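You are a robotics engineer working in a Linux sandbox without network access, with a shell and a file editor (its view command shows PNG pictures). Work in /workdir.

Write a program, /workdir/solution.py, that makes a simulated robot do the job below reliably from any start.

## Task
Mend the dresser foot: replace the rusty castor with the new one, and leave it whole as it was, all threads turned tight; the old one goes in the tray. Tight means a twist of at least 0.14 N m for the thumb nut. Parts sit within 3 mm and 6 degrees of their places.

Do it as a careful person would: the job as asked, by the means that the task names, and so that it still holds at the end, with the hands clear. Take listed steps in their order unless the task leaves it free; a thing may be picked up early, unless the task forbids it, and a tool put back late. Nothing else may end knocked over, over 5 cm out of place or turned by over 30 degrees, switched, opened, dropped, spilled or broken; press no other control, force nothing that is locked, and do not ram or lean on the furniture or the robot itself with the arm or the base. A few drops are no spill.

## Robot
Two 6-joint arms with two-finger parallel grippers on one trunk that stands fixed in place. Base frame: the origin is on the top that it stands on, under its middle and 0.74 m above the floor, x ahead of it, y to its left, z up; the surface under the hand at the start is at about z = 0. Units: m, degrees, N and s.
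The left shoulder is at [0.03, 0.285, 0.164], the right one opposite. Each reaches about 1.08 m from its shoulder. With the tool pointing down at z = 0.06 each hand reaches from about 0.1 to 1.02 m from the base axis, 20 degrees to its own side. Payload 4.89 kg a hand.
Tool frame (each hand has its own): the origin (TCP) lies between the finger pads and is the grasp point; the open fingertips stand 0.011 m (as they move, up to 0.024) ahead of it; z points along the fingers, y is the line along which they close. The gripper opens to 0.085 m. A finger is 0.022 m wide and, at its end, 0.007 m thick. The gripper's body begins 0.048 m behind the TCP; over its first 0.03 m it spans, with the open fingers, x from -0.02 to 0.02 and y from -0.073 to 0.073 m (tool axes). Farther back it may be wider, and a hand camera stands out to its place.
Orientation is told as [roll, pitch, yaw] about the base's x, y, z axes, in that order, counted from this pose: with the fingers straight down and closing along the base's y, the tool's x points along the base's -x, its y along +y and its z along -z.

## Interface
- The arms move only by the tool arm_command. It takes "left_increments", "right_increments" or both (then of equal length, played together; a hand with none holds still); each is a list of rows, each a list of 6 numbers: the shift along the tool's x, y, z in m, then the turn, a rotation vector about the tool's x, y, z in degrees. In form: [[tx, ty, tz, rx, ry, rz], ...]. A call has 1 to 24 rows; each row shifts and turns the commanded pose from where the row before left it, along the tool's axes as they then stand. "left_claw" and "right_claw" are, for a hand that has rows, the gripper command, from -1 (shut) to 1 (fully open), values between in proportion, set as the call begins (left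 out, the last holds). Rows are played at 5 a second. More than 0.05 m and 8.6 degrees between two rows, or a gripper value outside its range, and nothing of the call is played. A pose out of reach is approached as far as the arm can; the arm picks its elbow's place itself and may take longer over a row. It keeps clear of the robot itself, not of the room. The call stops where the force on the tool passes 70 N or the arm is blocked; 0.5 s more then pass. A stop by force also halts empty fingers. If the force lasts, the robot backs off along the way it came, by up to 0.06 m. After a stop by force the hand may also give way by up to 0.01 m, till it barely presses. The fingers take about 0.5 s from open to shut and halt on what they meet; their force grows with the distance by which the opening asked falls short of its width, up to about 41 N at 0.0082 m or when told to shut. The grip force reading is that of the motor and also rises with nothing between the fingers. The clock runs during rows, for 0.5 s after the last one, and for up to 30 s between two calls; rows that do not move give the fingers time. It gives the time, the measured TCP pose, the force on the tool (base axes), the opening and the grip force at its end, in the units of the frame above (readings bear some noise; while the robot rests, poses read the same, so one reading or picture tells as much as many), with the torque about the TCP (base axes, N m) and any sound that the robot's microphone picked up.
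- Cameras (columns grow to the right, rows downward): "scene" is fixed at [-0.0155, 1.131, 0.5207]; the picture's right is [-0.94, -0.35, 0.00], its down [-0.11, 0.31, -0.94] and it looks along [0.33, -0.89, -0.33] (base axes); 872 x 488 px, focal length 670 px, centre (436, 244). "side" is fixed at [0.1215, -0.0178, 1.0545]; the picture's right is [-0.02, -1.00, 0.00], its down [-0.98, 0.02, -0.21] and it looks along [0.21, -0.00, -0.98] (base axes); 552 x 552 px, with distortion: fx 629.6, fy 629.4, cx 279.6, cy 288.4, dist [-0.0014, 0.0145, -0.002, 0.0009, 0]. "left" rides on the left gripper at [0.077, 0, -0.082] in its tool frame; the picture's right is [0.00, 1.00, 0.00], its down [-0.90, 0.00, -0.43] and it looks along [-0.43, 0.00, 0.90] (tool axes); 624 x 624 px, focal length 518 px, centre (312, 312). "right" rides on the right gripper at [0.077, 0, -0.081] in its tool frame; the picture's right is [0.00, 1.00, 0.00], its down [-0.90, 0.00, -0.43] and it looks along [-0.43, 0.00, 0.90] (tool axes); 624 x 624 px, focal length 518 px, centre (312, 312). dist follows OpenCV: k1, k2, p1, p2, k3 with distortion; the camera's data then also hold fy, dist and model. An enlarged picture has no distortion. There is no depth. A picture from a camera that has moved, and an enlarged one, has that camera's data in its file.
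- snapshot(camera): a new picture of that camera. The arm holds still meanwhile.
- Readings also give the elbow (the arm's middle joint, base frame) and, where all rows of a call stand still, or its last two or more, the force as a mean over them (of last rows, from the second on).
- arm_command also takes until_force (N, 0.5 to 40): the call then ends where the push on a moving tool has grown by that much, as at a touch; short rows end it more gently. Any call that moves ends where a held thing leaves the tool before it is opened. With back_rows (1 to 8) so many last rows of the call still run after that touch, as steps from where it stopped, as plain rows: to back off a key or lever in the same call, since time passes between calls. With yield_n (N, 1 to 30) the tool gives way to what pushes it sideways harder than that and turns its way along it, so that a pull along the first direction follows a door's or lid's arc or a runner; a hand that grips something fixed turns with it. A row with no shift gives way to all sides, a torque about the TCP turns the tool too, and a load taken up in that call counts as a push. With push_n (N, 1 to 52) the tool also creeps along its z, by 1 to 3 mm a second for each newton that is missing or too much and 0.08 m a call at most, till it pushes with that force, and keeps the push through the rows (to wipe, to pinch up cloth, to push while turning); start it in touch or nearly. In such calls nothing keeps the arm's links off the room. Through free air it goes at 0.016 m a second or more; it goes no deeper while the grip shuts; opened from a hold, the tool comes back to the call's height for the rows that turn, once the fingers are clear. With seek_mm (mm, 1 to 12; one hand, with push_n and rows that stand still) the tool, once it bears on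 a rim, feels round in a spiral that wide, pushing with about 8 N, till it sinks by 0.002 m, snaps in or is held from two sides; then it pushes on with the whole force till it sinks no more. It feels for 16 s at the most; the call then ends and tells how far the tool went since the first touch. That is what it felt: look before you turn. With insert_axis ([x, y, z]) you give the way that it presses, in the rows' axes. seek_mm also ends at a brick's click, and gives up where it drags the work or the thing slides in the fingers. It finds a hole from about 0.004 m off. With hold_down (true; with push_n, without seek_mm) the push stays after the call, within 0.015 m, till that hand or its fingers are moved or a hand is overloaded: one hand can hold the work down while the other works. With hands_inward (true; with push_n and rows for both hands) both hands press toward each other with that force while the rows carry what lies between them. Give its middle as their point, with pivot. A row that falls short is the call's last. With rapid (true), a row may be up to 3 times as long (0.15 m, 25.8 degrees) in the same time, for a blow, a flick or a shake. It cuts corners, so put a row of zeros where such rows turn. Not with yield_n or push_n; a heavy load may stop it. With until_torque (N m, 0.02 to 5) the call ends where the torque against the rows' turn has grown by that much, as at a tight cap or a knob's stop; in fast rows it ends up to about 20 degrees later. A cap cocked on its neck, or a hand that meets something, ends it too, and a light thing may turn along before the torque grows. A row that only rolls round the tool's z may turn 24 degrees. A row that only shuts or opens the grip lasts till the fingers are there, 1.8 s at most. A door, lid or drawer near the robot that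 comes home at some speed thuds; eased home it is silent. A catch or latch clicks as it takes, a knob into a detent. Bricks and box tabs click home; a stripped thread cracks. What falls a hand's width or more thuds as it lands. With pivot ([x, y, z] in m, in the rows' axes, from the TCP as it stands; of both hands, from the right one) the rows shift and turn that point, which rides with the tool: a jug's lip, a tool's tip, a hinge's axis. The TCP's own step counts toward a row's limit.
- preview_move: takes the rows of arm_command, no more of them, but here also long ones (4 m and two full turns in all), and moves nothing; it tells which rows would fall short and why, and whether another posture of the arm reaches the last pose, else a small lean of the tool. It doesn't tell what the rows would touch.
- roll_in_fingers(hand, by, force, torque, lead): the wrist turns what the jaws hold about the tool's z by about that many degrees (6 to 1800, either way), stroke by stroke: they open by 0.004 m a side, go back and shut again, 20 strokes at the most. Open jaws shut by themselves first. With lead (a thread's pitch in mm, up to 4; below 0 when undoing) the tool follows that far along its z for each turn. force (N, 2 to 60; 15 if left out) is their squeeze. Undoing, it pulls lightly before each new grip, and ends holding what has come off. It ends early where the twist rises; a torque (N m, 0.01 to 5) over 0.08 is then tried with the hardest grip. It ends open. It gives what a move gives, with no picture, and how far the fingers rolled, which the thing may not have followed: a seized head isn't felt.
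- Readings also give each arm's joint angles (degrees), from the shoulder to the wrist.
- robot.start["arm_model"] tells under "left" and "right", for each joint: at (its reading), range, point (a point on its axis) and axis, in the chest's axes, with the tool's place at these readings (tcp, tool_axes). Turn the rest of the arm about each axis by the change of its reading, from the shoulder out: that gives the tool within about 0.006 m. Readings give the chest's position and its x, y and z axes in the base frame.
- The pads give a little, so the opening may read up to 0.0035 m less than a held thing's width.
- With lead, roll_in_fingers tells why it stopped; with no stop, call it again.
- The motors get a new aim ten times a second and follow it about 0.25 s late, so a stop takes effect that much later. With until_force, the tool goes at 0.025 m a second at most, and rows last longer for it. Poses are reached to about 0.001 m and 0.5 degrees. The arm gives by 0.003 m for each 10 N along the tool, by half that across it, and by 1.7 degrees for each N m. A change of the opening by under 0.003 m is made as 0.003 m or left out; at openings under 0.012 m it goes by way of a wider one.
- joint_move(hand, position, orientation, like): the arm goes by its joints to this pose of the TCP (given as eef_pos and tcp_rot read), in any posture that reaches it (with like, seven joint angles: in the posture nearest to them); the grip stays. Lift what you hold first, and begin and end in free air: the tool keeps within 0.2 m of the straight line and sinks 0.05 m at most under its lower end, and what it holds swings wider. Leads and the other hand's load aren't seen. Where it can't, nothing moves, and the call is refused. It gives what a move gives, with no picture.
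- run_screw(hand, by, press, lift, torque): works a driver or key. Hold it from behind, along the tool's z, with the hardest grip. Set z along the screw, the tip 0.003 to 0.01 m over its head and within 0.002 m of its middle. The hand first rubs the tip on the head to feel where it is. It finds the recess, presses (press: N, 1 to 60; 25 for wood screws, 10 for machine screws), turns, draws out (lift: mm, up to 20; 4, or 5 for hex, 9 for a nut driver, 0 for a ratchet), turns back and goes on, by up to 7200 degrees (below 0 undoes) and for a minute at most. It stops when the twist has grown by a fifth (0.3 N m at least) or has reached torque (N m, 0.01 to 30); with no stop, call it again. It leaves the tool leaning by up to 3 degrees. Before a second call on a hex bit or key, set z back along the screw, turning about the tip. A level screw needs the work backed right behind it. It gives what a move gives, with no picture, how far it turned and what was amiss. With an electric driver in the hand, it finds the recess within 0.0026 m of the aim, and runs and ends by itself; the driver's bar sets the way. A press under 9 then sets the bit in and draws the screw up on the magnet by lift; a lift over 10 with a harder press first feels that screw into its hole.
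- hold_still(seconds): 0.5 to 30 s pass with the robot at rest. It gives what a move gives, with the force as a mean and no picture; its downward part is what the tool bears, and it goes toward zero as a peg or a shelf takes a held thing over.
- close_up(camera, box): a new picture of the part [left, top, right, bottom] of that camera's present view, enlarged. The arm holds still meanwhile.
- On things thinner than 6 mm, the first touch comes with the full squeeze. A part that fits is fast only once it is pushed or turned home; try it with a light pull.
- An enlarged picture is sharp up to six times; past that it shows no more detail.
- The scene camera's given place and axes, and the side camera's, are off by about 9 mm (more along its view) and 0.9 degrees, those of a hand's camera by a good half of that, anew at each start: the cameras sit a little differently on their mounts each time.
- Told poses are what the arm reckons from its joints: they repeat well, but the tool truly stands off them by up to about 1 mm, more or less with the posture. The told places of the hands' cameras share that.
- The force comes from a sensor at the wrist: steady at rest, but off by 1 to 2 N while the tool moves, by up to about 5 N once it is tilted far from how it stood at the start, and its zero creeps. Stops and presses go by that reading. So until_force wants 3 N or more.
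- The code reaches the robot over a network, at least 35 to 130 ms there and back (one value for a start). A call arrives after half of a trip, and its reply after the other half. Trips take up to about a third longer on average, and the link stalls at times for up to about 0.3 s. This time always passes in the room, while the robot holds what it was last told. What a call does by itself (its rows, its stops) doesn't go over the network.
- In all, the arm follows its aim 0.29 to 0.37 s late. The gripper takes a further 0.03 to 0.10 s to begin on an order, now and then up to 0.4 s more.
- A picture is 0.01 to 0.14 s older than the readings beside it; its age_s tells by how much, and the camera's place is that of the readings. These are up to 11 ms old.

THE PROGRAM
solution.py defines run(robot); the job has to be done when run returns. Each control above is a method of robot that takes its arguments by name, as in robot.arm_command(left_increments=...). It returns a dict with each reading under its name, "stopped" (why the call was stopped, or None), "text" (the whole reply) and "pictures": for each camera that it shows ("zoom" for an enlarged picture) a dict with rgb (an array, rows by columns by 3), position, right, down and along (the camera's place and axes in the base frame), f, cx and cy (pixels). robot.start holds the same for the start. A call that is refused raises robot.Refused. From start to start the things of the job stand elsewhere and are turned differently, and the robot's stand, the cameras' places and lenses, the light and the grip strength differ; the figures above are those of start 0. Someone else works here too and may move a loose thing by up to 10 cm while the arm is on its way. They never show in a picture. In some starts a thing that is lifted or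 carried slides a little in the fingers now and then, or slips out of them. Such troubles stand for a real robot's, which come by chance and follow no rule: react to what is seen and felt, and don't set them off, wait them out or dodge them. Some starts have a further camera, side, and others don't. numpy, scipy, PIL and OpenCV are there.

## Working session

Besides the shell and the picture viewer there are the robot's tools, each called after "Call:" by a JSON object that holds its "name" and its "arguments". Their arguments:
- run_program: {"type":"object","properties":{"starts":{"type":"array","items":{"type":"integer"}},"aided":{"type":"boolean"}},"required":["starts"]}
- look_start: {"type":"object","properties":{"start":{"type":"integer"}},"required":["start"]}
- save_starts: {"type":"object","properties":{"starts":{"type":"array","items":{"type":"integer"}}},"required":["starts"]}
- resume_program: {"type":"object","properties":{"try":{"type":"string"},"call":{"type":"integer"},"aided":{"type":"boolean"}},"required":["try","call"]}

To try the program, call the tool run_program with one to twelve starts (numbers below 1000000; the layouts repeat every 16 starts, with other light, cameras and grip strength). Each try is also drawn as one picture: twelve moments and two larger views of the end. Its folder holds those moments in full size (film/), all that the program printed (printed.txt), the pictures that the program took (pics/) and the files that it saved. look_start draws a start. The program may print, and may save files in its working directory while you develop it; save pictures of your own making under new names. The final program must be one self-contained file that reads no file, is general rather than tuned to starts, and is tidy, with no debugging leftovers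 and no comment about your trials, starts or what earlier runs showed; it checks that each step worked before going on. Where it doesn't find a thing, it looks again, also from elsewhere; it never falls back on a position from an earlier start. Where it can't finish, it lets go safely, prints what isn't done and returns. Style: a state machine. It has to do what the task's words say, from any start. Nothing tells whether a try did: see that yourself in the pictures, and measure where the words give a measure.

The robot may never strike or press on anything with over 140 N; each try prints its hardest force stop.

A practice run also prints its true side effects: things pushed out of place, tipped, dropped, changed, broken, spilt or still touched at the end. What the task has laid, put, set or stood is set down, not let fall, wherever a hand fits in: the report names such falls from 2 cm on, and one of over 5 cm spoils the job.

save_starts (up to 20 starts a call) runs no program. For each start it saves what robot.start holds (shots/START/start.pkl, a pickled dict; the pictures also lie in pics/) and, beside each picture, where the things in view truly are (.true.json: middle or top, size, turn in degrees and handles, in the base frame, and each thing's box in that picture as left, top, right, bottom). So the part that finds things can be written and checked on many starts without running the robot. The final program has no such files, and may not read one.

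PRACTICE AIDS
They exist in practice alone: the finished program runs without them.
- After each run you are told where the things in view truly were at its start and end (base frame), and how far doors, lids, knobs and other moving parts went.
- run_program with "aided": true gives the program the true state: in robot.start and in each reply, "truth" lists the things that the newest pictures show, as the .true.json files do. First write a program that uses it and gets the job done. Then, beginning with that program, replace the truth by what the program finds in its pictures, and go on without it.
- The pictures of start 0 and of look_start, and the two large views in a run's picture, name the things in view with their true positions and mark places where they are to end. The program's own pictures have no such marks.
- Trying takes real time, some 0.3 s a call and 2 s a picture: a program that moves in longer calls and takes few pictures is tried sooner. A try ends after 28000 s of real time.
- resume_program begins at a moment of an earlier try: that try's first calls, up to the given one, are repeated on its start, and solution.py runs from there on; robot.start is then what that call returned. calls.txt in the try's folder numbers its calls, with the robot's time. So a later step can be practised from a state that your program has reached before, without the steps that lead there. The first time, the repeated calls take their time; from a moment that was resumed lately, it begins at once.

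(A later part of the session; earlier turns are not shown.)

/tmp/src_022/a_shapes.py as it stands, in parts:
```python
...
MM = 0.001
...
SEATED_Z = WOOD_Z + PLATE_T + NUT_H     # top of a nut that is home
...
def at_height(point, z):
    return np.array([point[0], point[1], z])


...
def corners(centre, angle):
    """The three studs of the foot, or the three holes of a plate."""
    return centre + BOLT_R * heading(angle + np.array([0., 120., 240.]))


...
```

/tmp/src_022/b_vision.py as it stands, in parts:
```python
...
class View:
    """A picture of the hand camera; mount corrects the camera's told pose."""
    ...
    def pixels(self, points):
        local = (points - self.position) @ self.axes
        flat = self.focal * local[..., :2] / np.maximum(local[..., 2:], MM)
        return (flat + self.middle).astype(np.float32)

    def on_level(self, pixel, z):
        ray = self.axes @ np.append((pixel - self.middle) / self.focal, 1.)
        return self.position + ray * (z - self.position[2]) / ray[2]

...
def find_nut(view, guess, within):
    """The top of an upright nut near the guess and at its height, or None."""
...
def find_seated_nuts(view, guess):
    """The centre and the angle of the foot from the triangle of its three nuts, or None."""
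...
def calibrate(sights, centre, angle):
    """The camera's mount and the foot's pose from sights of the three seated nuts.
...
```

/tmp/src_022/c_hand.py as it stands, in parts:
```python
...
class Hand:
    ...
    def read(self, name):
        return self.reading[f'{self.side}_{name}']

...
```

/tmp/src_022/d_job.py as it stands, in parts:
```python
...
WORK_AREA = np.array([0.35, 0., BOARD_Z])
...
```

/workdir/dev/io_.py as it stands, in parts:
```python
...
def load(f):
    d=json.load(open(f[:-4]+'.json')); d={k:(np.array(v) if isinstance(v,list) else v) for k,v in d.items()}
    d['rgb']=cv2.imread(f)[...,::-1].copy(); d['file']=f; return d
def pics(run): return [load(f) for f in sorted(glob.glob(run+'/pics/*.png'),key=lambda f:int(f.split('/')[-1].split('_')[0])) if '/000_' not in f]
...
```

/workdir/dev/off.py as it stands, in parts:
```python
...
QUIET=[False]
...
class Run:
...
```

```bash
cd /workdir; cat dev/off.py; grep -h SURVEY runs/022_start*/log.txt; python3 dev/dg.py runs/022_start37/log.txt 250 380 -t | cut -c1-200
```

```text
# offline helpers: exec sources, views with finger masks from the log
import sys,os,re,glob,ast,numpy as np
sys.path.insert(0,'/workdir/dev'); from io_ import *
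os.chdir('/tmp'); src=''.join(open(f).read() for f in sorted(glob.glob('/workdir/src/*.py')))
QUIET=[False]
def log(*a):
    if QUIET[0]: return
    with np.printoptions(precision=4,suppress=True,linewidth=250): print('   ',*a)
exec(src)
class Run:
    def __init__(s,name):
        s.dir='/workdir/runs/'+name; s.pics=picmap(s.dir); s.state={}; s.truth={}; s.mount=np.zeros(6); s.after={}; s.st={}
        cur=None; st=None; n=0
        for l in open(s.dir+'/log.txt'):
            m=re.match(r'#(\d+) t\S+ L\d+r .*?(\[[^\]]*\]) (\[[^\]]*\]) F .* g (\S+)',l)
            if m: cur=(np.array(ast.literal_eval(m[2])),ast.literal_eval(m[3]),float(m[4]))
            if l.startswith('#'): n=int(l[1:].split()[0]); s.state[n]=cur; s.after[n]=[]; s.st[n]=st
            elif 'TRUTH' in l: s.truth[n]=ast.literal_eval(l.split('TRUTH')[1].strip())
            else:
                if l.startswith('STATE'): st=l.split()[1]
                if n: s.after[n].append(l.strip())
            if l.startswith('SURVEY'): s.mount=np.array(l.split('[')[1].split(']')[0].split(),float)
    def hand(s,n):
        p,r,g=s.state[n]
        class R:
            def snapshot(_,camera): return {'pictures':{'left':load(s.pics[n])}}
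        h=Hand(R(),'left',{'left_eef_pos':p,'left_tcp_rot':r,'left_finger_gap':g}); h.mount=s.mount; return h
    def view(s,n): return s.hand(n).see()
    def with_(s,key): return [n for n in s.pics if any(l.startswith(key) for l in s.after.get(n,[]))]
SURVEY [ 0.0029  0.0043 -0.0017  0.0065  0.1095  0.2798] [ 0.3403 -0.0127  0.049 ] 22.1 0.2 15
SURVEY [ 0.0049  0.0005 -0.0008  0.0711  0.0485  0.2544] [ 0.3324 -0.0586  0.049 ] 7.0 0.29 15
SURVEY [-0.0074  0.0033  0.0052  0.782   0.0795 -0.3379] [ 0.3169 -0.0116  0.049 ] 2.4 0.21 15
SURVEY [ 0.0026 -0.0005  0.      0.1813 -0.6124 -0.283 ] [ 0.3519 -0.113   0.049 ] 9.2 0.21 15
SURVEY [-0.0021  0.0004  0.0033  0.303   0.4698 -0.4438] [0.3827 0.1124 0.049 ] 10.5 0.31 15
SURVEY [ 0.0018  0.0046 -0.0048  1.4883 -0.2337  0.5656] [0.3269 0.0162 0.049 ] 3.3 0.51 15
SURVEY [ 0.0047  0.0019 -0.0059  0.3499  0.2384 -0.2777] [ 0.3037 -0.0618  0.049 ] 16.6 0.19 15
SURVEY [-0.0054  0.0019  0.0153  0.7125  0.0292 -0.1053] [ 0.3157 -0.0074  0.049 ] 6.6 0.27 14
SURVEY [-0.0019  0.0022 -0.0124  0.02    0.0818 -0.0654] [ 0.3712 -0.0273  0.049 ] -6.1 0.19 15
SURVEY [ 0.0039 -0.002   0.0014 -0.0212  0.1375 -0.1705] [0.2843 0.042  0.049 ] -10.2 0.31 15
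SURVEY [ 0.0058 -0.0024  0.0024  0.3213 -0.458   0.5692] [ 0.2544 -0.0131  0.049 ] 6.1 0.28 15
SURVEY [ 0.0064  0.0046 -0.0048  0.4362 -0.0363 -0.136 ] [0.2892 0.0713 0.049 ] -10.6 0.26 15
   T#250 rusty castor [0.295, 0.263, 0.087] -85.0; rusty fork  -2.8
  PLATE 0.52 0.87 [0.0011 0. -0.0002] [0.1428 1.0164 0.288 ]
  TRAY NOW [0.0042 0.0006 0. ] 0.46
  TOUCH 1.0
@253 STATE check_tray
   T#257 rusty castor [0.296, 0.263, 0.018] -85.0
  LOOSE 0.58 [0.2804 0.262 0.0148] [-8.4183 6.2422 3.2824] 10.5
  PLATE 0.59 0.7 [0.0009 -0.0006 0.0016] [7.8943 -4.6953 0.4222]
  FORK -3.0 0.62
  CASTOR [0.2813 0.2614 0.0134] 3.8 -179.2 0.0
  IN TRAY [-0.0015 0. -0.0004] 0.7
@264 STATE choose
  WOOD 0.83 [0.0001 -0.001 0. ] 3.9
  FOOT [0.3243 0.0124 0.049 ] 3.9
@267 STATE take_new_castor
  LOOSE 0.73 [0.2092 -0.2375 0.005 ] [-0.2426 -1.8254 19.2686] 1.8
  PLATE 0.67 0.99 [0.002 0.0001 0.007 ] [-0.2919 2.5845 -0.0112]
  FORK -121.5 0.78
  CASTOR [0.2112 -0.2374 0.0091] -100.7 77.8 0.0
  GRASP [-102.2378 0. 0. ] 0.0 104.6343
  PLATE 0.95 0.99 [0.0007 0.0004 0.0006] [0.7412 -0.1768 -0.1374]
@283 STATE bring_to_foot
   T#288 new castor [0.365, 0.015, 0.084] -87.0 tilt2
  PLATE 0.41 0.75 [-0.0004 -0.0002 -0.0018] [0.5225 -0.3881 -1.8876]
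  STUDS {1: ([1.3417, 1.8201]), 2: ([0.9337, 2.1961])}
@288 STATE seat_castor
  ALIGN [26.101 27.3531 24.5289]
   T#291 new castor [0.339, 0.015, 0.068] -86.0 tilt2
  PLATE 0.59 0.94 [0. -0.0001 -0.0015] [-1.1508 2.8349 -0.4496]
  ALIGN [0.391 0.3707 0.6461]
   T#293 new castor [0.339, 0.016, 0.072] -85.0 tilt1
  PLATE 0.65 0.95 [-0.0001 0.0003 -0.0003] [0.2734 -0.0631 0.2819]
  ALIGN [0.7767 0.557 0.3372]
   T#296 new castor [0.339, 0.016, 0.071] -86.0 tilt1
  PLATE 0.64 0.93 [0.0004 0. 0.0003] [0.2727 -0.0041 -0.2576]
  ALIGN [0.128 0.3203 0.3452]
  TOUCH 1.1
@298 STATE choose
   T#302 new castor [0.339, 0.015, 0.054] -86.0
  WOOD 0.87 [-0.0015 -0.0015 0. ] 3.8
  PLATE 0.9 0.99 [0.0001 0.0003 -0.001 ] [-0.1036 1.0753 -0.4038]
  FORK -1.5 0.75
  FOOT [0.3241 0.0132 0.049 ] 3.4
@302 STATE take_nut
  SECTOR -120.0 -24.0
  WAY -73.0 10.0 10.0
  NUT [0.4843 0.3297 0. ]
   T#314 nut [0.292, 0.06, 0.075] -5.0
  NUT HELD [-1.9415 1.2538 0. ]
  TOUCH 2.5
@318 STATE start_nut
  SECTOR -120.0 -24.0
  PULL held -7.5 0.0 0.6
@325 STATE do_up_nut
  SECTOR -120.0 -24.0
   T#329 dresser foot [0.35, 0.025, 0.04] -86.0; nut [0.295, 0.06, 0.067] -95.0
  NUT [3.0006 -0.3585 0. ]
@378 STATE tighten_nut
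  SECTOR -120.0 -24.0
```

```bash
cd /workdir; for s in 32 33 34 35 36 37 38 39 40 41 42 43; do f=$(ls runs/022_start$s/pics/*left.json | sed -n 3p); python3 -c "
import json;d=json.load(open('$f'));print($s,{k:v for k,v in d.items() if k not in ('position','right','down','along')})"; grep -h "^HOME\|^NUT HELD" runs/022_start$s/log.txt | tr -s ' ' | tr '\n' ';'; echo; done; ls shots | wc -l; grep -l dist shots/*/pics/*left.json | wc -l
```

```text
32 {'f': 518.5, 'cx': 312.0, 'cy': 312.0, 'age_s': 0.118}
NUT HELD [0.3883 0.0231 0. ];HOME 0.3 0.79 0.5;NUT HELD [0.0729 0.5202 0. ];HOME 1.1 0.99 0.5;NUT HELD [0.4263 0.1166 0. ];HOME 0.5 0.84 0.5;
33 {'f': 518.5, 'cx': 312.0, 'cy': 312.0, 'age_s': 0.046}
NUT HELD [ 0.8297 -0.6004 0. ];NUT HELD [-0.3142 -0.1609 0. ];HOME 0.4 0.88 0.5;NUT HELD [ 0.1446 -0.573 0. ];HOME 0.3 0.9 0.5;NUT HELD [ 0.4069 -0.4961 0. ];HOME 0.4 0.95 0.5;
34 {'f': 518.5, 'cx': 312.0, 'cy': 312.0, 'age_s': 0.03}
NUT HELD [-0.074 -0.6366 0. ];HOME 0.2 0.88 0.5;NUT HELD [0.3883 0.5136 0. ];HOME 0.7 0.98 0.5;NUT HELD [-0.4278 0.4681 0. ];HOME 0.6 0.74 0.5;
35 {'f': 518.5, 'cx': 312.0, 'cy': 312.0, 'age_s': 0.04}
NUT HELD [-1.1325 0.4776 0. ];NUT HELD [0.3608 0.0389 0. ];HOME -0.3 0.88 0.5;NUT HELD [-0.2915 -0.1642 0. ];HOME 0.3 0.95 0.5;NUT HELD [-0.149 -0.1937 0. ];HOME -0.8 0.6 0.5;
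36 {'f': 518.5, 'cx': 312.0, 'cy': 312.0, 'age_s': 0.037}
NUT HELD [ 0.395 -0.4241 0. ];HOME 1.1 0.92 0.5;NUT HELD [ 0.3743 -0.4344 0. ];HOME 1.0 0.63 0.5;NUT HELD [ 0.5463 -0.763 0. ];HOME 0.2 0.99 0.5;
37 {'f': 518.5, 'cx': 312.0, 'cy': 312.0, 'age_s': 0.132}
NUT HELD [-1.9415 1.2538 0. ];HOME 1.9 0.88 0.5;NUT HELD [-0.0294 -0.0505 0. ];NUT HELD [0.1098 0.4863 0. ];NUT HELD [0.371 0.0916 0. ];HOME 1.8 0.87 0.3;NUT HELD [ 0.6534 -0.5758 0. ];HOME 1.1 0.87 0.2;
38 {'f': 518.5, 'cx': 312.0, 'cy': 312.0, 'age_s': 0.117}
NUT HELD [-1.6753 0.288 0. ];HOME -0.1 0.85 0.5;NUT HELD [0.3795 0.1147 0. ];HOME 0.5 0.97 0.5;NUT HELD [-0.731 0.7939 0. ];HOME 1.0 0.83 0.5;
39 {'f': 518.5, 'cx': 312.0, 'cy': 312.0, 'age_s': 0.022}
NUT HELD [ 1.6269 -0.5195 0. ];HOME -0.5 0.55 0.5;NUT HELD [-0.4911 0.2075 0. ];HOME 0.4 0.6 0.4;NUT HELD [0.9189 0.0302 0. ];HOME -0.4 0.68 0.5;
40 {'f': 518.5, 'cx': 312.0, 'cy': 312.0, 'age_s': 0.111}
NUT HELD [-0.2228 -0.0648 0. ];HOME 0.1 0.89 0.5;NUT HELD [ 0.0904 -0.1069 0. ];HOME 0.2 0.94 0.5;NUT HELD [-0.5718 -0.0513 0. ];HOME 0.5 0.9 0.5;
41 {'f': 518.5, 'cx': 312.0, 'cy': 312.0, 'age_s': 0.102}
NUT HELD [ 0.1677 -0.6617 0. ];HOME 0.4 0.73 0.5;NUT HELD [ 0.3531 -0.4993 0. ];HOME 0.7 0.62 0.5;NUT HELD [ 0.4559 -0.5638 0. ];HOME -0.1 0.49 0.5;
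42 {'f': 518.5, 'cx': 312.0, 'cy': 312.0, 'age_s': 0.03}
NUT HELD [-0.2517 0.1231 0. ];HOME -0.7 0.89 0.5;NUT HELD [0.3632 0.7491 0. ];HOME -0.2 0.88 0.5;NUT HELD [0.4172 0.4251 0. ];HOME -1.4 0.94 0.4;
43 {'f': 518.5, 'cx': 312.0, 'cy': 312.0, 'age_s': 0.038}
NUT HELD [ 0.486 -0.0965 0. ];HOME 1.2 0.89 0.5;NUT HELD [ 0.2431 -0.4725 0. ];HOME 0.8 0.93 0.5;NUT HELD [ 0.1912 -0.1921 0. ];HOME 0.3 0.97 0.4;
16
0
```

```bash
cd /workdir; cat dev/io_.py | head -30; cat > /tmp/cal.py <<'E'
exec(open('/workdir/dev/off.py').read())
QUIET[0]=True
import json
for name in sys.argv[1:]:
    r=Run(name); ns=[n for n in sorted(r.pics) if r.st.get(n)=='survey']
    m=r.mount; r.mount=np.zeros(6)
    v=r.view(ns[0]); centre,angle=find_seated_nuts(v,WORK_AREA)
    sights=[];tags=[]
    for n in ns:
        view=r.view(n)
        for k,g in enumerate(corners(centre,angle)):
            top=find_nut(view,g,22*MM)
            if top is not None: sights.append((view.picture,k,view.pixels(top))); tags.append(n)
    for lab,sel in (('5',[s for s,t in zip(sights,tags) if t!=ns[0]]),('6',sights)):
        mount,c,a,miss=calibrate(sel,centre,angle)
        print(name,lab,np.round(mount[:3]*1e3,1),np.round(mount[3:],2),round(miss*1e3,2))
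    tops=corners(at_height(c,SEATED_Z),a)
    if len(sys.argv)<4:
      for n in ns:
        print('  ',n,'age',load(r.pics[n]).get('age_s'),[tuple(np.round((View(p,mount).on_level(px,SEATED_Z)-tops[k])[:2]*1e3,2).tolist()) for (p,k,px),t in zip(sights,tags) if t==n])
E
python3 /tmp/cal.py 022_start37 022_start36; grep -A14 "STATE survey" runs/022_start37/log.txt | cut -c1-170 | head -5; awk '/STATE survey/,/SURVEY/' runs/022_start37/log.txt | grep "^#.* t" | cut -c1-150
```

```text
import json,glob,cv2,numpy as np
def load(f):
    d=json.load(open(f[:-4]+'.json')); d={k:(np.array(v) if isinstance(v,list) else v) for k,v in d.items()}
    d['rgb']=cv2.imread(f)[...,::-1].copy(); d['file']=f; return d
def pics(run): return [load(f) for f in sorted(glob.glob(run+'/pics/*.png'),key=lambda f:int(f.split('/')[-1].split('_')[0])) if '/000_' not in f]
def tile(ims,cols,sz,out,labels=None):
    T=[]
    for i,im in enumerate(ims):
        im=np.asarray(im,np.float32)
        if im.ndim==2: im=np.dstack([im]*3)
        im=cv2.resize(im,(sz,sz),interpolation=cv2.INTER_AREA if im.shape[0]>sz else cv2.INTER_CUBIC)
        im=np.ascontiguousarray(np.clip(im*min(3,235/max(1,np.percentile(im,99))),0,255).astype(np.uint8)[...,::-1])
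        if labels: cv2.putText(im,str(labels[i]),(3,13),0,0.42,(0,255,255),1)
        T.append(im)
    while len(T)%cols: T.append(T[0]*0)
    cv2.imwrite(out,np.vstack([np.hstack(T[i:i+cols]) for i in range(0,len(T),cols)]))
def picmap(run):
    ns=[int(l.split()[0]) for l in open(run+'/calls.txt') if l.split() and l.split()[0].isdigit() and l.split()[-1] in('snapshot','close_up')]
    fs=[f for f in sorted(glob.glob(run+'/pics/*.png'),key=lambda f:int(f.split('/')[-1].split('_')[0])) if '/000_' not in f]
    return dict(zip(ns,fs))
022_start37 5 [ 1.8  4.6 -4.8] [ 1.49 -0.23  0.57] 0.51
022_start37 6 [ 0.1  1.9 -4.3] [0.75 0.23 1.22] 1.37
   8 age 0.125 [(-0.39, -0.25), (-0.19, -0.52), (-0.01, -0.05)]
   11 age 0.132 [(1.12, 0.57), (1.37, 0.41), (1.28, 0.83)]
   14 age 0.124 [(0.01, -0.3), (0.01, 0.1), (0.29, -0.13)]
   17 age 0.115 [(-0.13, 0.07), (-0.04, 0.09), (-0.09, -0.01)]
   20 age 0.122 [(0.1, -0.22), (-0.26, -0.11), (-0.05, 0.23)]
   23 age 0.123 [(-0.11, 0.24), (0.16, -0.05), (-0.16, -0.19)]
022_start36 5 [-2.1  0.4  3.3] [ 0.3   0.47 -0.44] 0.31
022_start36 6 [-1.9  0.2  3.4] [0.25 0.4  0.31] 0.37
   9 age 0.025 [(-0.12, -0.02), (0.0, 0.14), (0.02, -0.06)]
   12 age 0.037 [(0.04, -0.13), (0.14, -0.14), (0.07, -0.04)]
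   15 age 0.02 [(-0.11, -0.16), (-0.16, 0.02), (0.03, -0.08)]
   18 age 0.051 [(-0.04, 0.28), (0.11, 0.35), (0.21, 0.18)]
   21 age 0.025 [(-0.09, -0.09), (-0.37, -0.13), (-0.18, 0.03)]
   24 age 0.022 [(0.13, 0.22), (0.25, 0.08), (-0.02, -0.16)]
STATE survey
#6 preview_move every row is in reach
#7 t9.3 L6r {'left_claw': 1.0} [0.3839, -0.0006, 0.3222] [0.3, 25.4, 0.2] F [0.4, 0.4, -0.2] T [-0.07, 0.07, 0.03] g 0.0851 0.1 
#8 snapshot 
   TRUTH [('dresser foot', [0.35, 0.027, 0.04], -86.0, 0), ('new castor', [0.209, -0.25, 0.014], 170.0, 0), ('nut', [0.383, 0.02, 0.06], -86.0, 0), ('nut', [0.295, 0.063,
#7 t9.3 L6r {'left_claw': 1.0} [0.3839, -0.0006, 0.3222] [0.3, 25.4, 0.2] F [0.4, 0.4, -0.2] T [-0.07, 0.07, 0.03] g 0.0851 0.1 
#10 t10.7 L2r {'left_claw': 1.0} [0.3633, 0.0141, 0.2394] [-0.1, 25.9, 0.1] F [0.5, 0.6, 0.8] T [-0.06, -0.02, 0.04] g 0.0851 0.1 
#13 t14.8 L16r {'left_claw': 1.0} [0.3294, 0.0003, 0.1747] [-0.2, -0.1, 89.9] F [-0.3, -0.1, 0.4] T [0.02, -0.04, 0.0] g 0.0851 0.0 
#16 t17.9 L11r {'left_claw': 1.0} [0.3242, 0.0123, 0.156] [0.0, 0.1, 9.7] F [-0.2, -0.3, 0.0] T [0.03, -0.05, 0.02] g 0.0851 0.0 
#19 t21.1 L11r {'left_claw': 1.0} [0.3245, 0.027, 0.1743] [-0.3, -0.1, -69.9] F [-0.8, 0.1, -0.1] T [0.0, -0.12, -0.02] g 0.0851 0.1 
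#22 t24.2 L11r {'left_claw': 1.0} [0.3341, 0.0166, 0.157] [-0.1, 0.0, -149.8] F [-0.7, 0.7, 0.0] T [-0.09, -0.08, -0.01] g 0.0851 0.1 
```

```bash
cd /workdir; python3 dev/dg.py runs/022_start33/log.txt 228 325 -t -c | cut -c1-185
```

```text
#228 t427.5 L1r  0.3089 -0.1109 0.0899 -0.1 0.0 -53.2 F 0.2 0.4 -1.0 T 0.02 0.11 0.02 g 0.0232 43.4 
#229 t429.8 L5r claw: -0.247 0.309 -0.111 0.0892 -0.2 0.0 -143.0 F 0.4 0.2 -0.8 T -0.02 0.07 -0.01 g 0.0321 0.1 
#230 t432.5 L9r claw: -0.718 until_torque: 0.15 0.3093 -0.1108 0.0896 -0.2 0.0 -52.9 F -1.4 -0.7 -0.6 T 0.0 0.09 -0.01 g 0.0232 42.5 
#231 t433.9 L3r  0.3093 -0.1108 0.0905 -0.2 0.0 -53.0 F 0.12 0.07 -1.11 T -0.1 0.04 -0.01 g 0.0232 42.9 
#232 t435.2 L3r  0.309 -0.1108 0.0914 -0.2 0.0 -53.0 F 0.3 0.24 -1.01 T -0.07 0.07 -0.01 g 0.0232 42.6 
#233 t436.6 L3r  0.3092 -0.1107 0.0926 -0.2 0.0 -53.0 F 0.35 0.12 -1.28 T -0.05 0.09 -0.01 g 0.0232 42.6 
  PULL free -1.28 -0.6
@233 STATE lay_nut
  SECTOR -146.0 -50.0
  WAY -105.0 6.5 9.3
#234 t437.8 L2r until_force: 5.0 0.3091 -0.1106 0.0991 -0.2 0.0 -53.0 F 1.0 0.3 -1.5 T -0.05 0.14 -0.01 g 0.0232 42.8 
#235 t439.2 L3r  0.3091 -0.1106 0.0994 -0.2 0.0 -105.1 F 0.8 0.1 -1.1 T -0.02 0.11 -0.01 g 0.0232 42.5 
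#236 t442.0 L10r until_force: 3.0 0.3593 -0.118 0.099 -0.3 0.0 -105.0 F 0.3 0.1 -0.7 T -0.04 0.05 -0.01 g 0.0232 42.2 
#237 t444.6 L16r until_force: 4.0 0.3592 -0.1182 0.0787 -0.2 0.0 -105.1 F 0.6 -0.6 0.1 T 0.08 0.11 0.02 g 0.0232 42.7 row 10 : FORCE
  TOUCH 0.7
#238 t446.1 L3r claw: -0.153 0.3592 -0.1182 0.0787 -0.2 0.0 -105.1 F 0.47 -0.36 0.04 T 0.07 0.1 0.01 g 0.0359 0.1 
@238 STATE choose
#239 t447.3 L2r  0.359 -0.118 0.1554 0.5 -0.2 -105.1 F 0.5 -0.5 -1.1 T 0.06 0.08 -0.01 g 0.0359 0.1 
#241 t451.8 L18r claw: 1.0 0.3648 -0.0582 0.2219 0.0 25.6 -0.1 F 0.8 -0.9 -0.5 T 0.07 0.13 -0.06 g 0.0853 0.0 
   T#242 nut [0.359, -0.118, 0.057] -127.0
  WOOD 0.83 [-0.0004 -0.0008 0. ] 7.1
  PLATE 0.87 0.89 [-0.0002 0.0001 -0.0012] [0.4635 0.0388 -0.0646]
  FORK 0.0 0.71
  FOOT [0.3301 -0.0591 0.049 ] 7.0
  AXIS 0.61 0.54
  COLLAR -0.0 0.95
@242 STATE take_old_castor
#244 t455.0 L6r claw: 1.0 0.3035 0.1813 0.3009 -0.3 25.4 0.0 F 0.7 -1.4 -0.9 T 0.15 0.15 -0.09 g 0.0853 0.1 
  TRAY [0.2596 0.2094 0.013 ] 0.95
  GRASP [7.0084 0. 0. ] 0.0 0.0
#247 t457.6 L7r claw: 0.176 0.3235 -0.0595 0.156 0.3 0.1 7.0 F 0.4 0.2 -0.3 T -0.05 0.07 0.0 g 0.0505 0.0 
#248 t458.5 L1r  0.3239 -0.0597 0.1522 0.2 0.1 7.0 F 0.4 -0.1 -0.6 T 0.01 0.07 0.0 g 0.0505 0.0 
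  PLATE 0.76 0.8 [-0.0001 0.0001 -0.0002] [-0.5424 0.1977 -0.1039]
#250 t461.9 L12r until_force: 5.0 0.3241 -0.0598 0.0966 -0.3 0.0 7.0 F 0.8 -0.3 0.1 T 0.04 0.12 0.01 g 0.0505 0.0 
#251 t463.4 L3r claw: -0.718 0.324 -0.0598 0.0968 -0.3 0.0 7.0 F 0.67 -0.01 0.33 T 0.05 0.01 0.0 g 0.0248 42.9 
#252 t466.6 L8r until_force: 10.0 0.3242 -0.0595 0.1316 -0.3 0.0 7.0 F 0.7 -0.5 -0.5 T 0.08 0.09 -0.01 g 0.0181 24.9 
@252 STATE put_in_tray
#253 t467.5 L1r until_force: 4.0 0.3242 -0.0595 0.1313 -0.4 0.1 7.0 F 0.7 -0.3 -0.6 T 0.06 0.15 0.0 g 0.0181 25.3 
#254 t468.6 L24r until_force: 4.0 0.3233 -0.0568 0.1317 0.3 0.1 7.0 F -1.2 4.6 -0.5 T 0.12 0.15 0.03 g 0.0175 24.6 row 3 : FORCE
@254 TROUBLE put_in_tray the castor catches on its way
@254 STATE recover
@254 STATE set_castor_down
#255 t469.9 L24r until_force: 4.0 0.3223 -0.0533 0.1316 0.1 0.0 7.0 F 0.2 2.7 0.0 T 0.12 0.07 0.01 g 0.0175 24.6 row 3 : FORCE
@255 STATE let_go
#256 t470.9 L24r until_force: 4.0 0.3224 -0.0532 0.1315 0.0 0.0 6.9 F 0.4 -0.2 -0.6 T 0.03 0.01 0.0 g 0.0175 24.3 row 2 : FORCE
#257 t472.5 L3r claw: np.float64(-0.153) 0.3226 -0.0545 0.1315 0.0 0.0 6.9 F 0.06 -0.21 -0.3 T 0.02 0.08 0.0 g 0.0356 0.1 
#258 t473.4 L1r  0.3227 -0.0543 0.155 -0.2 -0.1 6.9 F 0.3 0.3 -1.4 T -0.05 0.06 -0.01 g 0.0356 0.1 
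@258 STATE choose
#260 t475.3 L5r claw: 1.0 0.3638 -0.059 0.2222 -0.3 25.4 0.2 F 0.4 -1.4 -0.5 T 0.13 0.1 -0.09 g 0.0853 0.0 
   T#261 dresser foot [0.352, -0.041, 0.04] -84.0; nut [0.401, -0.094, 0.057] -62.0; nut [0.354, 0.008, 0.057] -47.0; nut [0.357, -0.112, 0.057] -128.0; rusty castor [0.343, -0.052, 0.0
  WOOD 0.81 [-0.0016 0.0069 0. ] 6.0
  FOOT [0.3285 -0.0521 0.049 ] 6.0
  AXIS 0.82 0.65
  COLLAR -0.01 0.98
  AXIS 0.67 0.58
  COLLAR -0.0 0.96
  AXIS 0.64 0.53
  COLLAR -0.01 0.96
@261 STATE take_old_castor
#263 t477.8 L1r claw: 1.0 0.3565 -0.0531 0.262 -0.3 25.4 -0.3 F 0.6 -0.7 -0.5 T 0.05 0.14 -0.05 g 0.0853 0.1 
#266 t482.0 L16r claw: 1.0 0.3226 0.0165 0.2335 -0.1 0.1 -89.9 F 0.2 -0.6 0.0 T 0.07 0.01 -0.01 g 0.0853 0.0 
  LOOSE 0.73 [0.329 -0.0523 0.0542] [-2.3543 1.6848 5.9286] 2.9
#269 t500.4 L16r claw: 1.0 0.3629 -0.0531 0.2069 0.3 25.6 0.4 F 0.6 -0.5 -0.5 T 0.01 0.12 -0.03 g 0.0853 0.1 
  PLATE 0.8 0.86 [0.0002 -0.0005 -0.0029] [2.6557 -1.634 -0.0473]
  FORK -1.5 0.7
  CASTOR [0.3291 -0.0528 0.0482] 5.9 -175.6 0.0
  IN TRAY [-0.0642 0.2477 -0.0352] 0.06
#273 t503.1 L7r claw: 1.0 0.2935 0.2097 0.2652 -0.1 25.5 0.0 F 0.6 -1.5 -0.3 T 0.15 0.11 -0.1 g 0.0853 0.1 
  TRAY [0.2581 0.2094 0.013 ] 0.95
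  GRASP [4.384 0. 0. ] 0.0 0.0
#276 t505.8 L7r claw: 0.176 0.323 -0.0534 0.1554 0.2 0.1 4.2 F 1.1 0.1 -0.4 T -0.04 0.18 -0.01 g 0.0505 0.2 
#277 t506.8 L1r  0.323 -0.0532 0.1512 0.0 0.1 4.2 F 0.3 0.0 -0.6 T -0.02 0.06 0.0 g 0.0505 0.0 
  PLATE 0.72 0.84 [-0.0002 -0.0001 0.0001] [-0.4162 0.1187 -0.0616]
#279 t509.9 L11r until_force: 5.0 0.3234 -0.0533 0.0967 0.0 0.1 4.2 F 0.7 0.3 -0.2 T -0.05 0.11 0.01 g 0.0505 0.1 
#280 t511.7 L3r claw: -0.718 0.3233 -0.0533 0.0968 0.0 0.0 4.2 F 0.28 0.3 0.85 T 0.1 0.13 0.0 g 0.0248 42.8 
#281 t514.8 L8r until_force: 10.0 0.3231 -0.0531 0.1336 0.0 0.0 4.3 F -0.1 0.5 2.8 T 0.06 0.12 -0.02 g 0.0143 20.5 
@281 STATE put_in_tray
#282 t516.0 L1r until_force: 4.0 0.3234 -0.0532 0.1353 0.0 -0.1 4.3 F 0.3 -0.5 -0.8 T 0.06 0.06 -0.01 g 0.0119 0.0 row 1 : the held thing left the tool
@282 TROUBLE put_in_tray there is nothing between the fingers
@282 STATE recover
@282 STATE let_go
#283 t517.5 L3r claw: np.float64(-0.153) 0.3234 -0.0532 0.1353 0.0 -0.1 4.3 F 0.47 -0.22 -0.7 T 0.02 0.05 -0.01 g 0.0359 0.0 
#284 t518.5 L1r  0.3235 -0.0531 0.1549 -0.1 -0.1 4.3 F 0.3 -0.2 -0.7 T 0.01 0.04 -0.01 g 0.0359 0.2 
@284 STATE choose
#286 t520.1 L4r claw: 1.0 0.3621 -0.0516 0.2218 -0.1 25.5 -0.1 F 0.1 -1.0 -0.4 T 0.08 0.06 -0.07 g 0.0853 0.1 
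   T#287 rusty fork  7.7
  WOOD 0.84 [0.0001 0.0001 0. ] 6.0
  FOOT [0.3286 -0.052 0.049 ] 6.0
  AXIS 0.8 0.63
  COLLAR 0.0 0.98
  AXIS 0.68 0.61
  COLLAR 0.0 0.96
  AXIS 0.62 0.53
  COLLAR -0.0 0.96
@287 STATE take_old_castor
#289 t522.5 L1r claw: 1.0 0.3573 -0.0537 0.2623 0.0 25.5 0.1 F 0.5 -0.6 -0.5 T 0.05 0.12 -0.06 g 0.0853 0.2 
#292 t526.6 L16r claw: 1.0 0.3238 0.0161 0.2335 0.1 0.0 -90.1 F 0.5 -0.7 -0.1 T 0.09 0.07 -0.01 g 0.0853 0.1 
  LOOSE 0.72 [0.3294 -0.052 0.0514] [0.1968 -0.2739 6.0992] 0.3
#295 t543.5 L16r claw: 1.0 0.3638 -0.0515 0.2046 0.1 25.9 0.0 F 0.5 -1.1 0.4 T 0.09 0.07 -0.08 g 0.0853 0.1 
  PLATE 0.81 0.86 [0.0001 0.0001 -0.0001] [0.1711 0.2701 -0.0234]
  FORK 7.5 0.71
  CASTOR [0.3295 -0.0519 0.0483] 6.1 -166.4 0.0
  IN TRAY [-0.0621 0.2478 -0.0353] 0.06
#299 t546.3 L7r claw: 1.0 0.2919 0.209 0.2654 -0.2 25.9 -0.1 F 0.7 -1.0 -0.1 T 0.09 0.11 -0.07 g 0.0853 0.1 
  TRAY [0.2596 0.2094 0.013 ] 0.95
  GRASP [13.5749 0. 0. ] 0.0 0.0
#302 t548.7 L7r claw: 0.176 0.3231 -0.0532 0.1564 0.3 0.1 13.6 F 0.9 -0.3 0.3 T 0.02 0.15 -0.01 g 0.0505 0.0 
#303 t549.7 L1r  0.3239 -0.0529 0.1509 0.1 0.1 13.6 F 0.2 -0.1 0.1 T 0.0 0.05 0.0 g 0.0505 0.2 
  PLATE 0.77 0.78 [0.0002 -0.0002 0.0003] [-0.0665 0.2412 0.0419]
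#305 t552.8 L11r until_force: 5.0 0.3239 -0.0533 0.0965 0.0 0.0 13.6 F 0.7 -0.6 0.3 T 0.06 0.12 0.0 g 0.0505 0.1 
#306 t554.6 L3r claw: -0.718 0.3239 -0.0532 0.0965 0.0 0.0 13.6 F 0.57 -0.22 0.67 T -0.11 0.13 -0.02 g 0.0248 42.8 
#307 t556.9 L8r until_force: 10.0 0.3242 -0.0527 0.132 0.0 0.1 13.6 F 1.5 -0.2 -3.3 T 0.02 0.24 -0.03 g 0.0248 42.2 
@307 STATE put_in_tray
#308 t557.9 L1r until_force: 4.0 0.3242 -0.0527 0.1318 0.0 0.1 13.6 F 1.0 -0.4 -3.3 T 0.04 0.17 -0.02 g 0.0248 42.5 
#309 t563.5 L24r until_force: 4.0 0.2942 0.0613 0.1319 0.0 0.1 13.6 F 0.9 -0.6 -3.4 T 0.07 0.15 -0.01 g 0.0248 43.4 
#310 t569.0 L24r until_force: 4.0 0.2646 0.1748 0.1322 0.0 0.1 13.6 F 1.3 -0.3 -2.9 T 0.02 0.2 -0.01 g 0.0248 42.8 
#311 t571.2 L7r until_force: 4.0 0.2564 0.2082 0.1321 0.0 0.1 13.7 F 1.0 -0.8 -2.6 T 0.1 0.15 -0.02 g 0.0248 43.2 
   T#312 rusty castor [0.274, 0.211, 0.076] -84.0 tilt4
  PLATE 0.3 0.56 [-0.0047 0.0024 -0.0015] [3.4873 4.7069 0.949 ]
  TRAY NOW [0. -0.0015 0. ] 0.45
#313 t573.9 L8r until_force: 4.0 0.2532 0.2109 0.0946 -4.4 -3.7 13.8 F 0.6 -0.4 -2.6 T 0.06 0.12 -0.01 g 0.0248 42.7 
#314 t575.7 L15r until_force: 4.0 0.2534 0.2106 0.0768 -4.5 -3.8 13.8 F 1.0 -0.8 -2.9 T 0.11 0.17 -0.02 g 0.0251 42.8 row 6 : FORCE
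  TOUCH 14.4
#315 t576.9 L11r until_force: 4.0 0.2535 0.2108 0.0737 -4.5 -3.7 13.8 F 0.7 -0.3 -3.0 T 0.04 0.13 -0.02 g 0.0251 42.9 row 3 : FORCE
  TOUCH 11.3
@315 TROUBLE put_in_tray the load does not come all the way down
@315 STATE recover
@315 STATE set_castor_down
#316 t578.1 L2r  0.2532 0.2111 0.1326 -3.9 -4.2 13.7 F 1.3 -0.1 -3.1 T 0.01 0.21 -0.03 g 0.0251 42.4 
#317 t579.2 L2r until_force: 4.0 0.2593 0.2094 0.1333 -3.9 -4.2 13.8 F 0.4 0.6 -3.1 T -0.1 0.07 -0.02 g 0.0251 43.1 
@317 STATE let_go
#318 t584.4 L24r until_force: 4.0 0.2595 0.2098 0.0729 -3.9 -4.2 13.8 F 1.0 -0.3 -2.9 T 0.03 0.16 -0.02 g 0.0251 43.3 row 23 : FORCE
#319 t585.9 L3r claw: np.float64(-0.127) 0.2595 0.2098 0.0728 -3.9 -4.2 13.8 F 1.09 -0.29 -0.83 T 0.03 0.12 -0.01 g 0.0375 0.0 
#320 t587.1 L2r  0.2597 0.2098 0.1544 -4.2 -4.0 13.8 F 1.2 -0.4 -1.2 T 0.05 0.17 -0.03 g 0.0375 0.0 
@320 STATE choose
#322 t589.4 L7r claw: 1.0 0.3629 -0.0524 0.2222 0.0 25.6 -0.2 F 0.3 -0.2 -0.1 T -0.03 0.09 -0.03 g 0.0853 0.1 
   T#323 rusty castor [0.282, 0.212, 0.018] -82.0; rusty fork  5.7
  WOOD 0.82 [0.0002 0. 0. ] 6.0
  FOOT [0.3288 -0.052 0.049 ] 6.0
  AXIS 0.81 0.63
  COLLAR 0.0 0.98
  AXIS 0.68 0.6
  COLLAR -0.0 0.96
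  AXIS 0.62 0.55
  COLLAR 0.0 0.96
@323 STATE take_old_castor
#325 t592.9 L7r claw: 1.0 0.2932 0.2094 0.2614 -0.3 25.6 0.2 F 0.7 -1.2 -0.4 T 0.11 0.14 -0.08 g 0.0853 0.1 
```

```bash
cd /workdir; n() { grep -B400 -m$3 "TROUBLE" runs/022_start$1/log.txt | grep -o "^#[0-9]*" | tail -1 | tr -d '#'; }; for s in 34 42 40; do k=$(n $s x 1); echo "== $s $k"; python3 dev/dg.py runs/022_start$s/log.txt $((k-7)) $((k+9)) -t -c | grep -v "AXIS\|COLLAR\|WOOD" | cut -c1-200; done
```

```text
== 34 249
#242 t442.3 L7r claw: 0.176 0.3076 -0.0121 0.1557 0.2 0.1 1.6 F -0.3 0.6 -0.4 T -0.08 -0.07 0.01 g 0.0504 0.1 
#243 t443.3 L1r  0.3078 -0.0119 0.1514 -0.1 0.0 1.6 F 0.0 0.3 0.4 T -0.05 -0.03 0.02 g 0.0504 0.1 
  PLATE 0.76 0.8 [0.0003 0.0001 -0.0007] [-0.3861 0.2212 -0.0453]
#245 t446.6 L11r until_force: 5.0 0.3078 -0.0119 0.0968 -0.1 0.0 1.6 F -0.3 -0.2 -0.3 T 0.03 -0.1 0.02 g 0.0504 0.2 
#246 t448.1 L3r claw: -0.718 0.3077 -0.0118 0.097 -0.1 0.0 1.6 F -0.43 0.07 0.57 T 0.18 -0.12 0.0 g 0.0248 40.9 
#247 t451.0 L8r until_force: 10.0 0.3078 -0.0116 0.1312 -0.1 -0.1 1.6 F 0.5 -0.1 -3.1 T 0.0 -0.1 -0.02 g 0.018 27.9 
@247 STATE put_in_tray
#248 t452.6 L1r until_force: 4.0 0.3077 -0.0117 0.1304 -0.2 -0.1 1.6 F 0.4 -0.1 -2.8 T -0.03 -0.08 0.0 g 0.018 25.0 
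#249 t453.7 L24r until_force: 4.0 0.3078 -0.0093 0.1299 0.5 -0.1 1.6 F 0.1 4.0 -2.7 T 0.22 -0.05 0.02 g 0.018 24.2 row 3 : FORCE
@249 TROUBLE put_in_tray the castor catches on its way
@249 STATE recover
@249 STATE set_castor_down
#250 t454.8 L1r  0.3081 -0.0103 0.1324 0.1 -0.2 1.6 F 0.5 0.1 -3.0 T -0.01 -0.1 0.02 g 0.018 24.1 
#251 t456.9 L24r until_force: 4.0 0.3055 0.0145 0.1328 0.0 -0.1 1.6 F -0.4 1.4 -0.7 T 0.01 -0.09 -0.01 g 0.018 24.5 row 7 : FORCE
@251 STATE let_go
#252 t458.0 L24r until_force: 4.0 0.3055 0.0145 0.1328 -0.1 -0.2 1.6 F -0.1 0.6 -0.5 T -0.02 -0.07 -0.01 g 0.018 24.8 row 2 : FORCE
#253 t459.5 L3r claw: np.float64(-0.153) 0.3055 0.0145 0.1328 -0.1 -0.2 1.6 F -0.34 0.49 -0.79 T -0.06 -0.06 -0.01 g 0.0364 0.1 
#254 t460.5 L1r  0.3055 0.0148 0.1546 -0.1 0.4 1.6 F -0.2 0.1 -1.0 T 0.0 -0.05 0.0 g 0.0364 0.0 
@254 STATE choose
#256 t462.2 L4r claw: 1.0 0.348 -0.011 0.2227 -0.6 25.5 -0.2 F -0.7 -0.4 -1.1 T 0.05 -0.05 -0.05 g 0.0851 0.1 
   T#257 dresser foot [0.336, 0.005, 0.04] -90.0; nut [0.38, -0.053, 0.057] -127.0; nut [0.346, 0.059, 0.057] -67.0; nut [0.333, -0.066, 0.057] -134.0; rusty castor [0.326, 0.01, 0.064] -105.0 tilt8; 
  FOOT [0.3105 -0.0032 0.049 ] 0.1
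@257 STATE take_old_castor
== 42 288
  GRASP [16.8518 0. 0. ] 0.0 -190.4395
#282 t510.8 L6r claw: 0.176 0.2214 -0.2663 0.1556 -0.1 0.1 17.0 F 0.6 -0.2 -0.5 T 0.04 0.08 0.0 g 0.0504 0.2 
#283 t511.7 L1r  0.2207 -0.2671 0.112 0.0 0.0 17.0 F 0.1 -0.4 0.4 T 0.07 0.03 0.0 g 0.0504 0.0 
  PLATE 0.85 0.91 [-0.0001 -0.0003 -0.0002] [0.1498 -0.0172 -0.1049]
#285 t514.8 L11r until_force: 5.0 0.2207 -0.267 0.0575 -0.1 0.1 17.0 F 0.2 -0.2 0.4 T 0.03 0.05 0.0 g 0.0504 0.1 
#286 t516.5 L3r claw: -0.718 0.2207 -0.267 0.0577 -0.1 0.0 17.0 F 0.22 -0.17 1.03 T 0.49 0.03 -0.01 g 0.0248 41.7 
#287 t517.6 L2r until_force: 10.0 0.2203 -0.2664 0.0643 -0.1 0.0 17.0 F -0.1 0.2 -2.8 T -0.03 -0.01 0.0 g 0.0248 42.2 
@287 STATE bring_to_foot
#288 t523.5 L24r until_force: 4.0 0.2159 -0.2345 0.0662 0.2 0.1 -158.8 F -0.4 0.7 0.4 T -0.07 0.0 0.0 g 0.0248 41.9 row 24 : FORCE
@288 TROUBLE bring_to_foot the castor catches on its way
@288 STATE recover
@288 STATE set_castor_down
#289 t524.6 L2r  0.2154 -0.2336 0.1318 0.1 0.0 -158.8 F 0.3 -0.5 -3.3 T 0.07 0.05 -0.01 g 0.0248 41.3 
#290 t526.7 L7r until_force: 4.0 0.2155 -0.2681 0.1317 0.2 0.1 -158.8 F 0.0 -0.1 -2.7 T 0.02 0.03 0.0 g 0.0248 42.0 
@290 STATE let_go
#291 t532.2 L24r until_force: 4.0 0.2157 -0.2681 0.0664 0.2 0.0 -158.8 F -0.4 -0.7 -2.5 T 0.12 -0.03 0.01 g 0.0248 42.1 row 24 : FORCE
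#292 t533.7 L3r claw: np.float64(-0.134) 0.2158 -0.2682 0.0664 0.2 0.0 -158.8 F 0.04 -0.48 -0.24 T 0.05 0.01 0.01 g 0.0371 0.1 
#293 t534.8 L2r  0.2159 -0.2684 0.1549 -0.3 0.0 -158.8 F -0.1 -0.4 -0.3 T 0.05 0.0 0.0 g 0.0371 0.1 
@293 STATE choose
#295 t540.3 L24r claw: 1.0 0.2848 -0.0232 0.2194 0.1 24.6 -6.4 F -0.6 0.3 -1.7 T -0.05 0.02 0.0 g 0.0847 0.1 
#296 t541.3 L1r claw: 1.0 0.2868 -0.0127 0.2222 0.1 25.7 0.1 F -0.9 0.0 -2.3 T -0.03 0.03 -0.01 g 0.0847 0.1 
   T#297 new castor [0.234, -0.259, 0.014] -59.0; new fork  -9.4
  FOOT [0.2532 -0.0126 0.049 ] 6.4
@297 STATE take_new_castor
== 40 290
#283 t540.1 L16r claw: 1.0 0.2651 -0.2565 0.1646 0.1 25.7 0.3 F 0.9 -1.8 0.0 T 0.23 0.1 -0.06 g 0.0851 0.1 
  PLATE 0.95 0.92 [0.0003 0.0001 0.0002] [-0.4167 1.897 -0.0037]
  FORK 120.0 0.82
  CASTOR [0.2311 -0.2562 0.0087] 150.9 -29.1 0.0
  GRASP [-29.1071 0. 0. ] 0.0 -156.6610
#286 t543.0 L8r claw: 0.176 0.2361 -0.2587 0.1544 0.1 -0.1 -29.1 F 0.1 -0.8 0.5 T 0.12 -0.02 0.02 g 0.0505 0.1 
#287 t543.9 L1r  0.2365 -0.2595 0.1116 0.1 0.0 -29.1 F -0.1 -0.9 0.5 T 0.14 -0.01 0.02 g 0.0505 0.1 
  PLATE 0.84 0.9 [-0. -0.0001 -0.001 ] [-0.6495 -1.0342 0.0388]
#289 t547.1 L11r until_force: 5.0 0.2364 -0.2592 0.0569 0.1 -0.1 -29.1 F 0.0 -0.8 0.9 T 0.11 -0.03 0.02 g 0.0505 0.1 
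#290 t548.9 L3r claw: -0.718 0.2364 -0.2592 0.0568 0.1 -0.1 -29.1 F -0.16 -0.7 0.65 T 0.05 -0.06 0.03 g 0.0125 0.0 
@290 TROUBLE take_new_castor there is nothing between the fingers
@290 STATE recover
@290 STATE let_go
#291 t550.5 L3r claw: np.float64(-0.153) 0.2364 -0.2592 0.0568 0.1 -0.1 -29.1 F -0.15 -0.72 0.65 T 0.13 -0.02 0.03 g 0.0363 0.0 
#292 t551.9 L3r  0.2364 -0.2592 0.1548 0.1 -0.1 -29.1 F 0.1 -0.4 -0.1 T 0.06 -0.02 -0.01 g 0.0363 0.1 
@292 STATE choose
#294 t554.4 L8r claw: 1.0 0.4029 -0.0271 0.2212 -0.3 25.7 0.1 F 1.1 -2.2 -0.3 T 0.27 0.15 -0.1 g 0.0851 0.0 
   T#295 new castor [0.301, -0.298, 0.014] 64.0
  FOOT [0.3683 -0.0273 0.049 ] -5.9
@295 STATE take_new_castor
#297 t557.7 L6r claw: 1.0 0.265 -0.2562 0.2608 0.1 25.7 -0.1 F 0.8 -2.1 -0.1 T 0.25 0.11 -0.11 g 0.0851 0.2 
```

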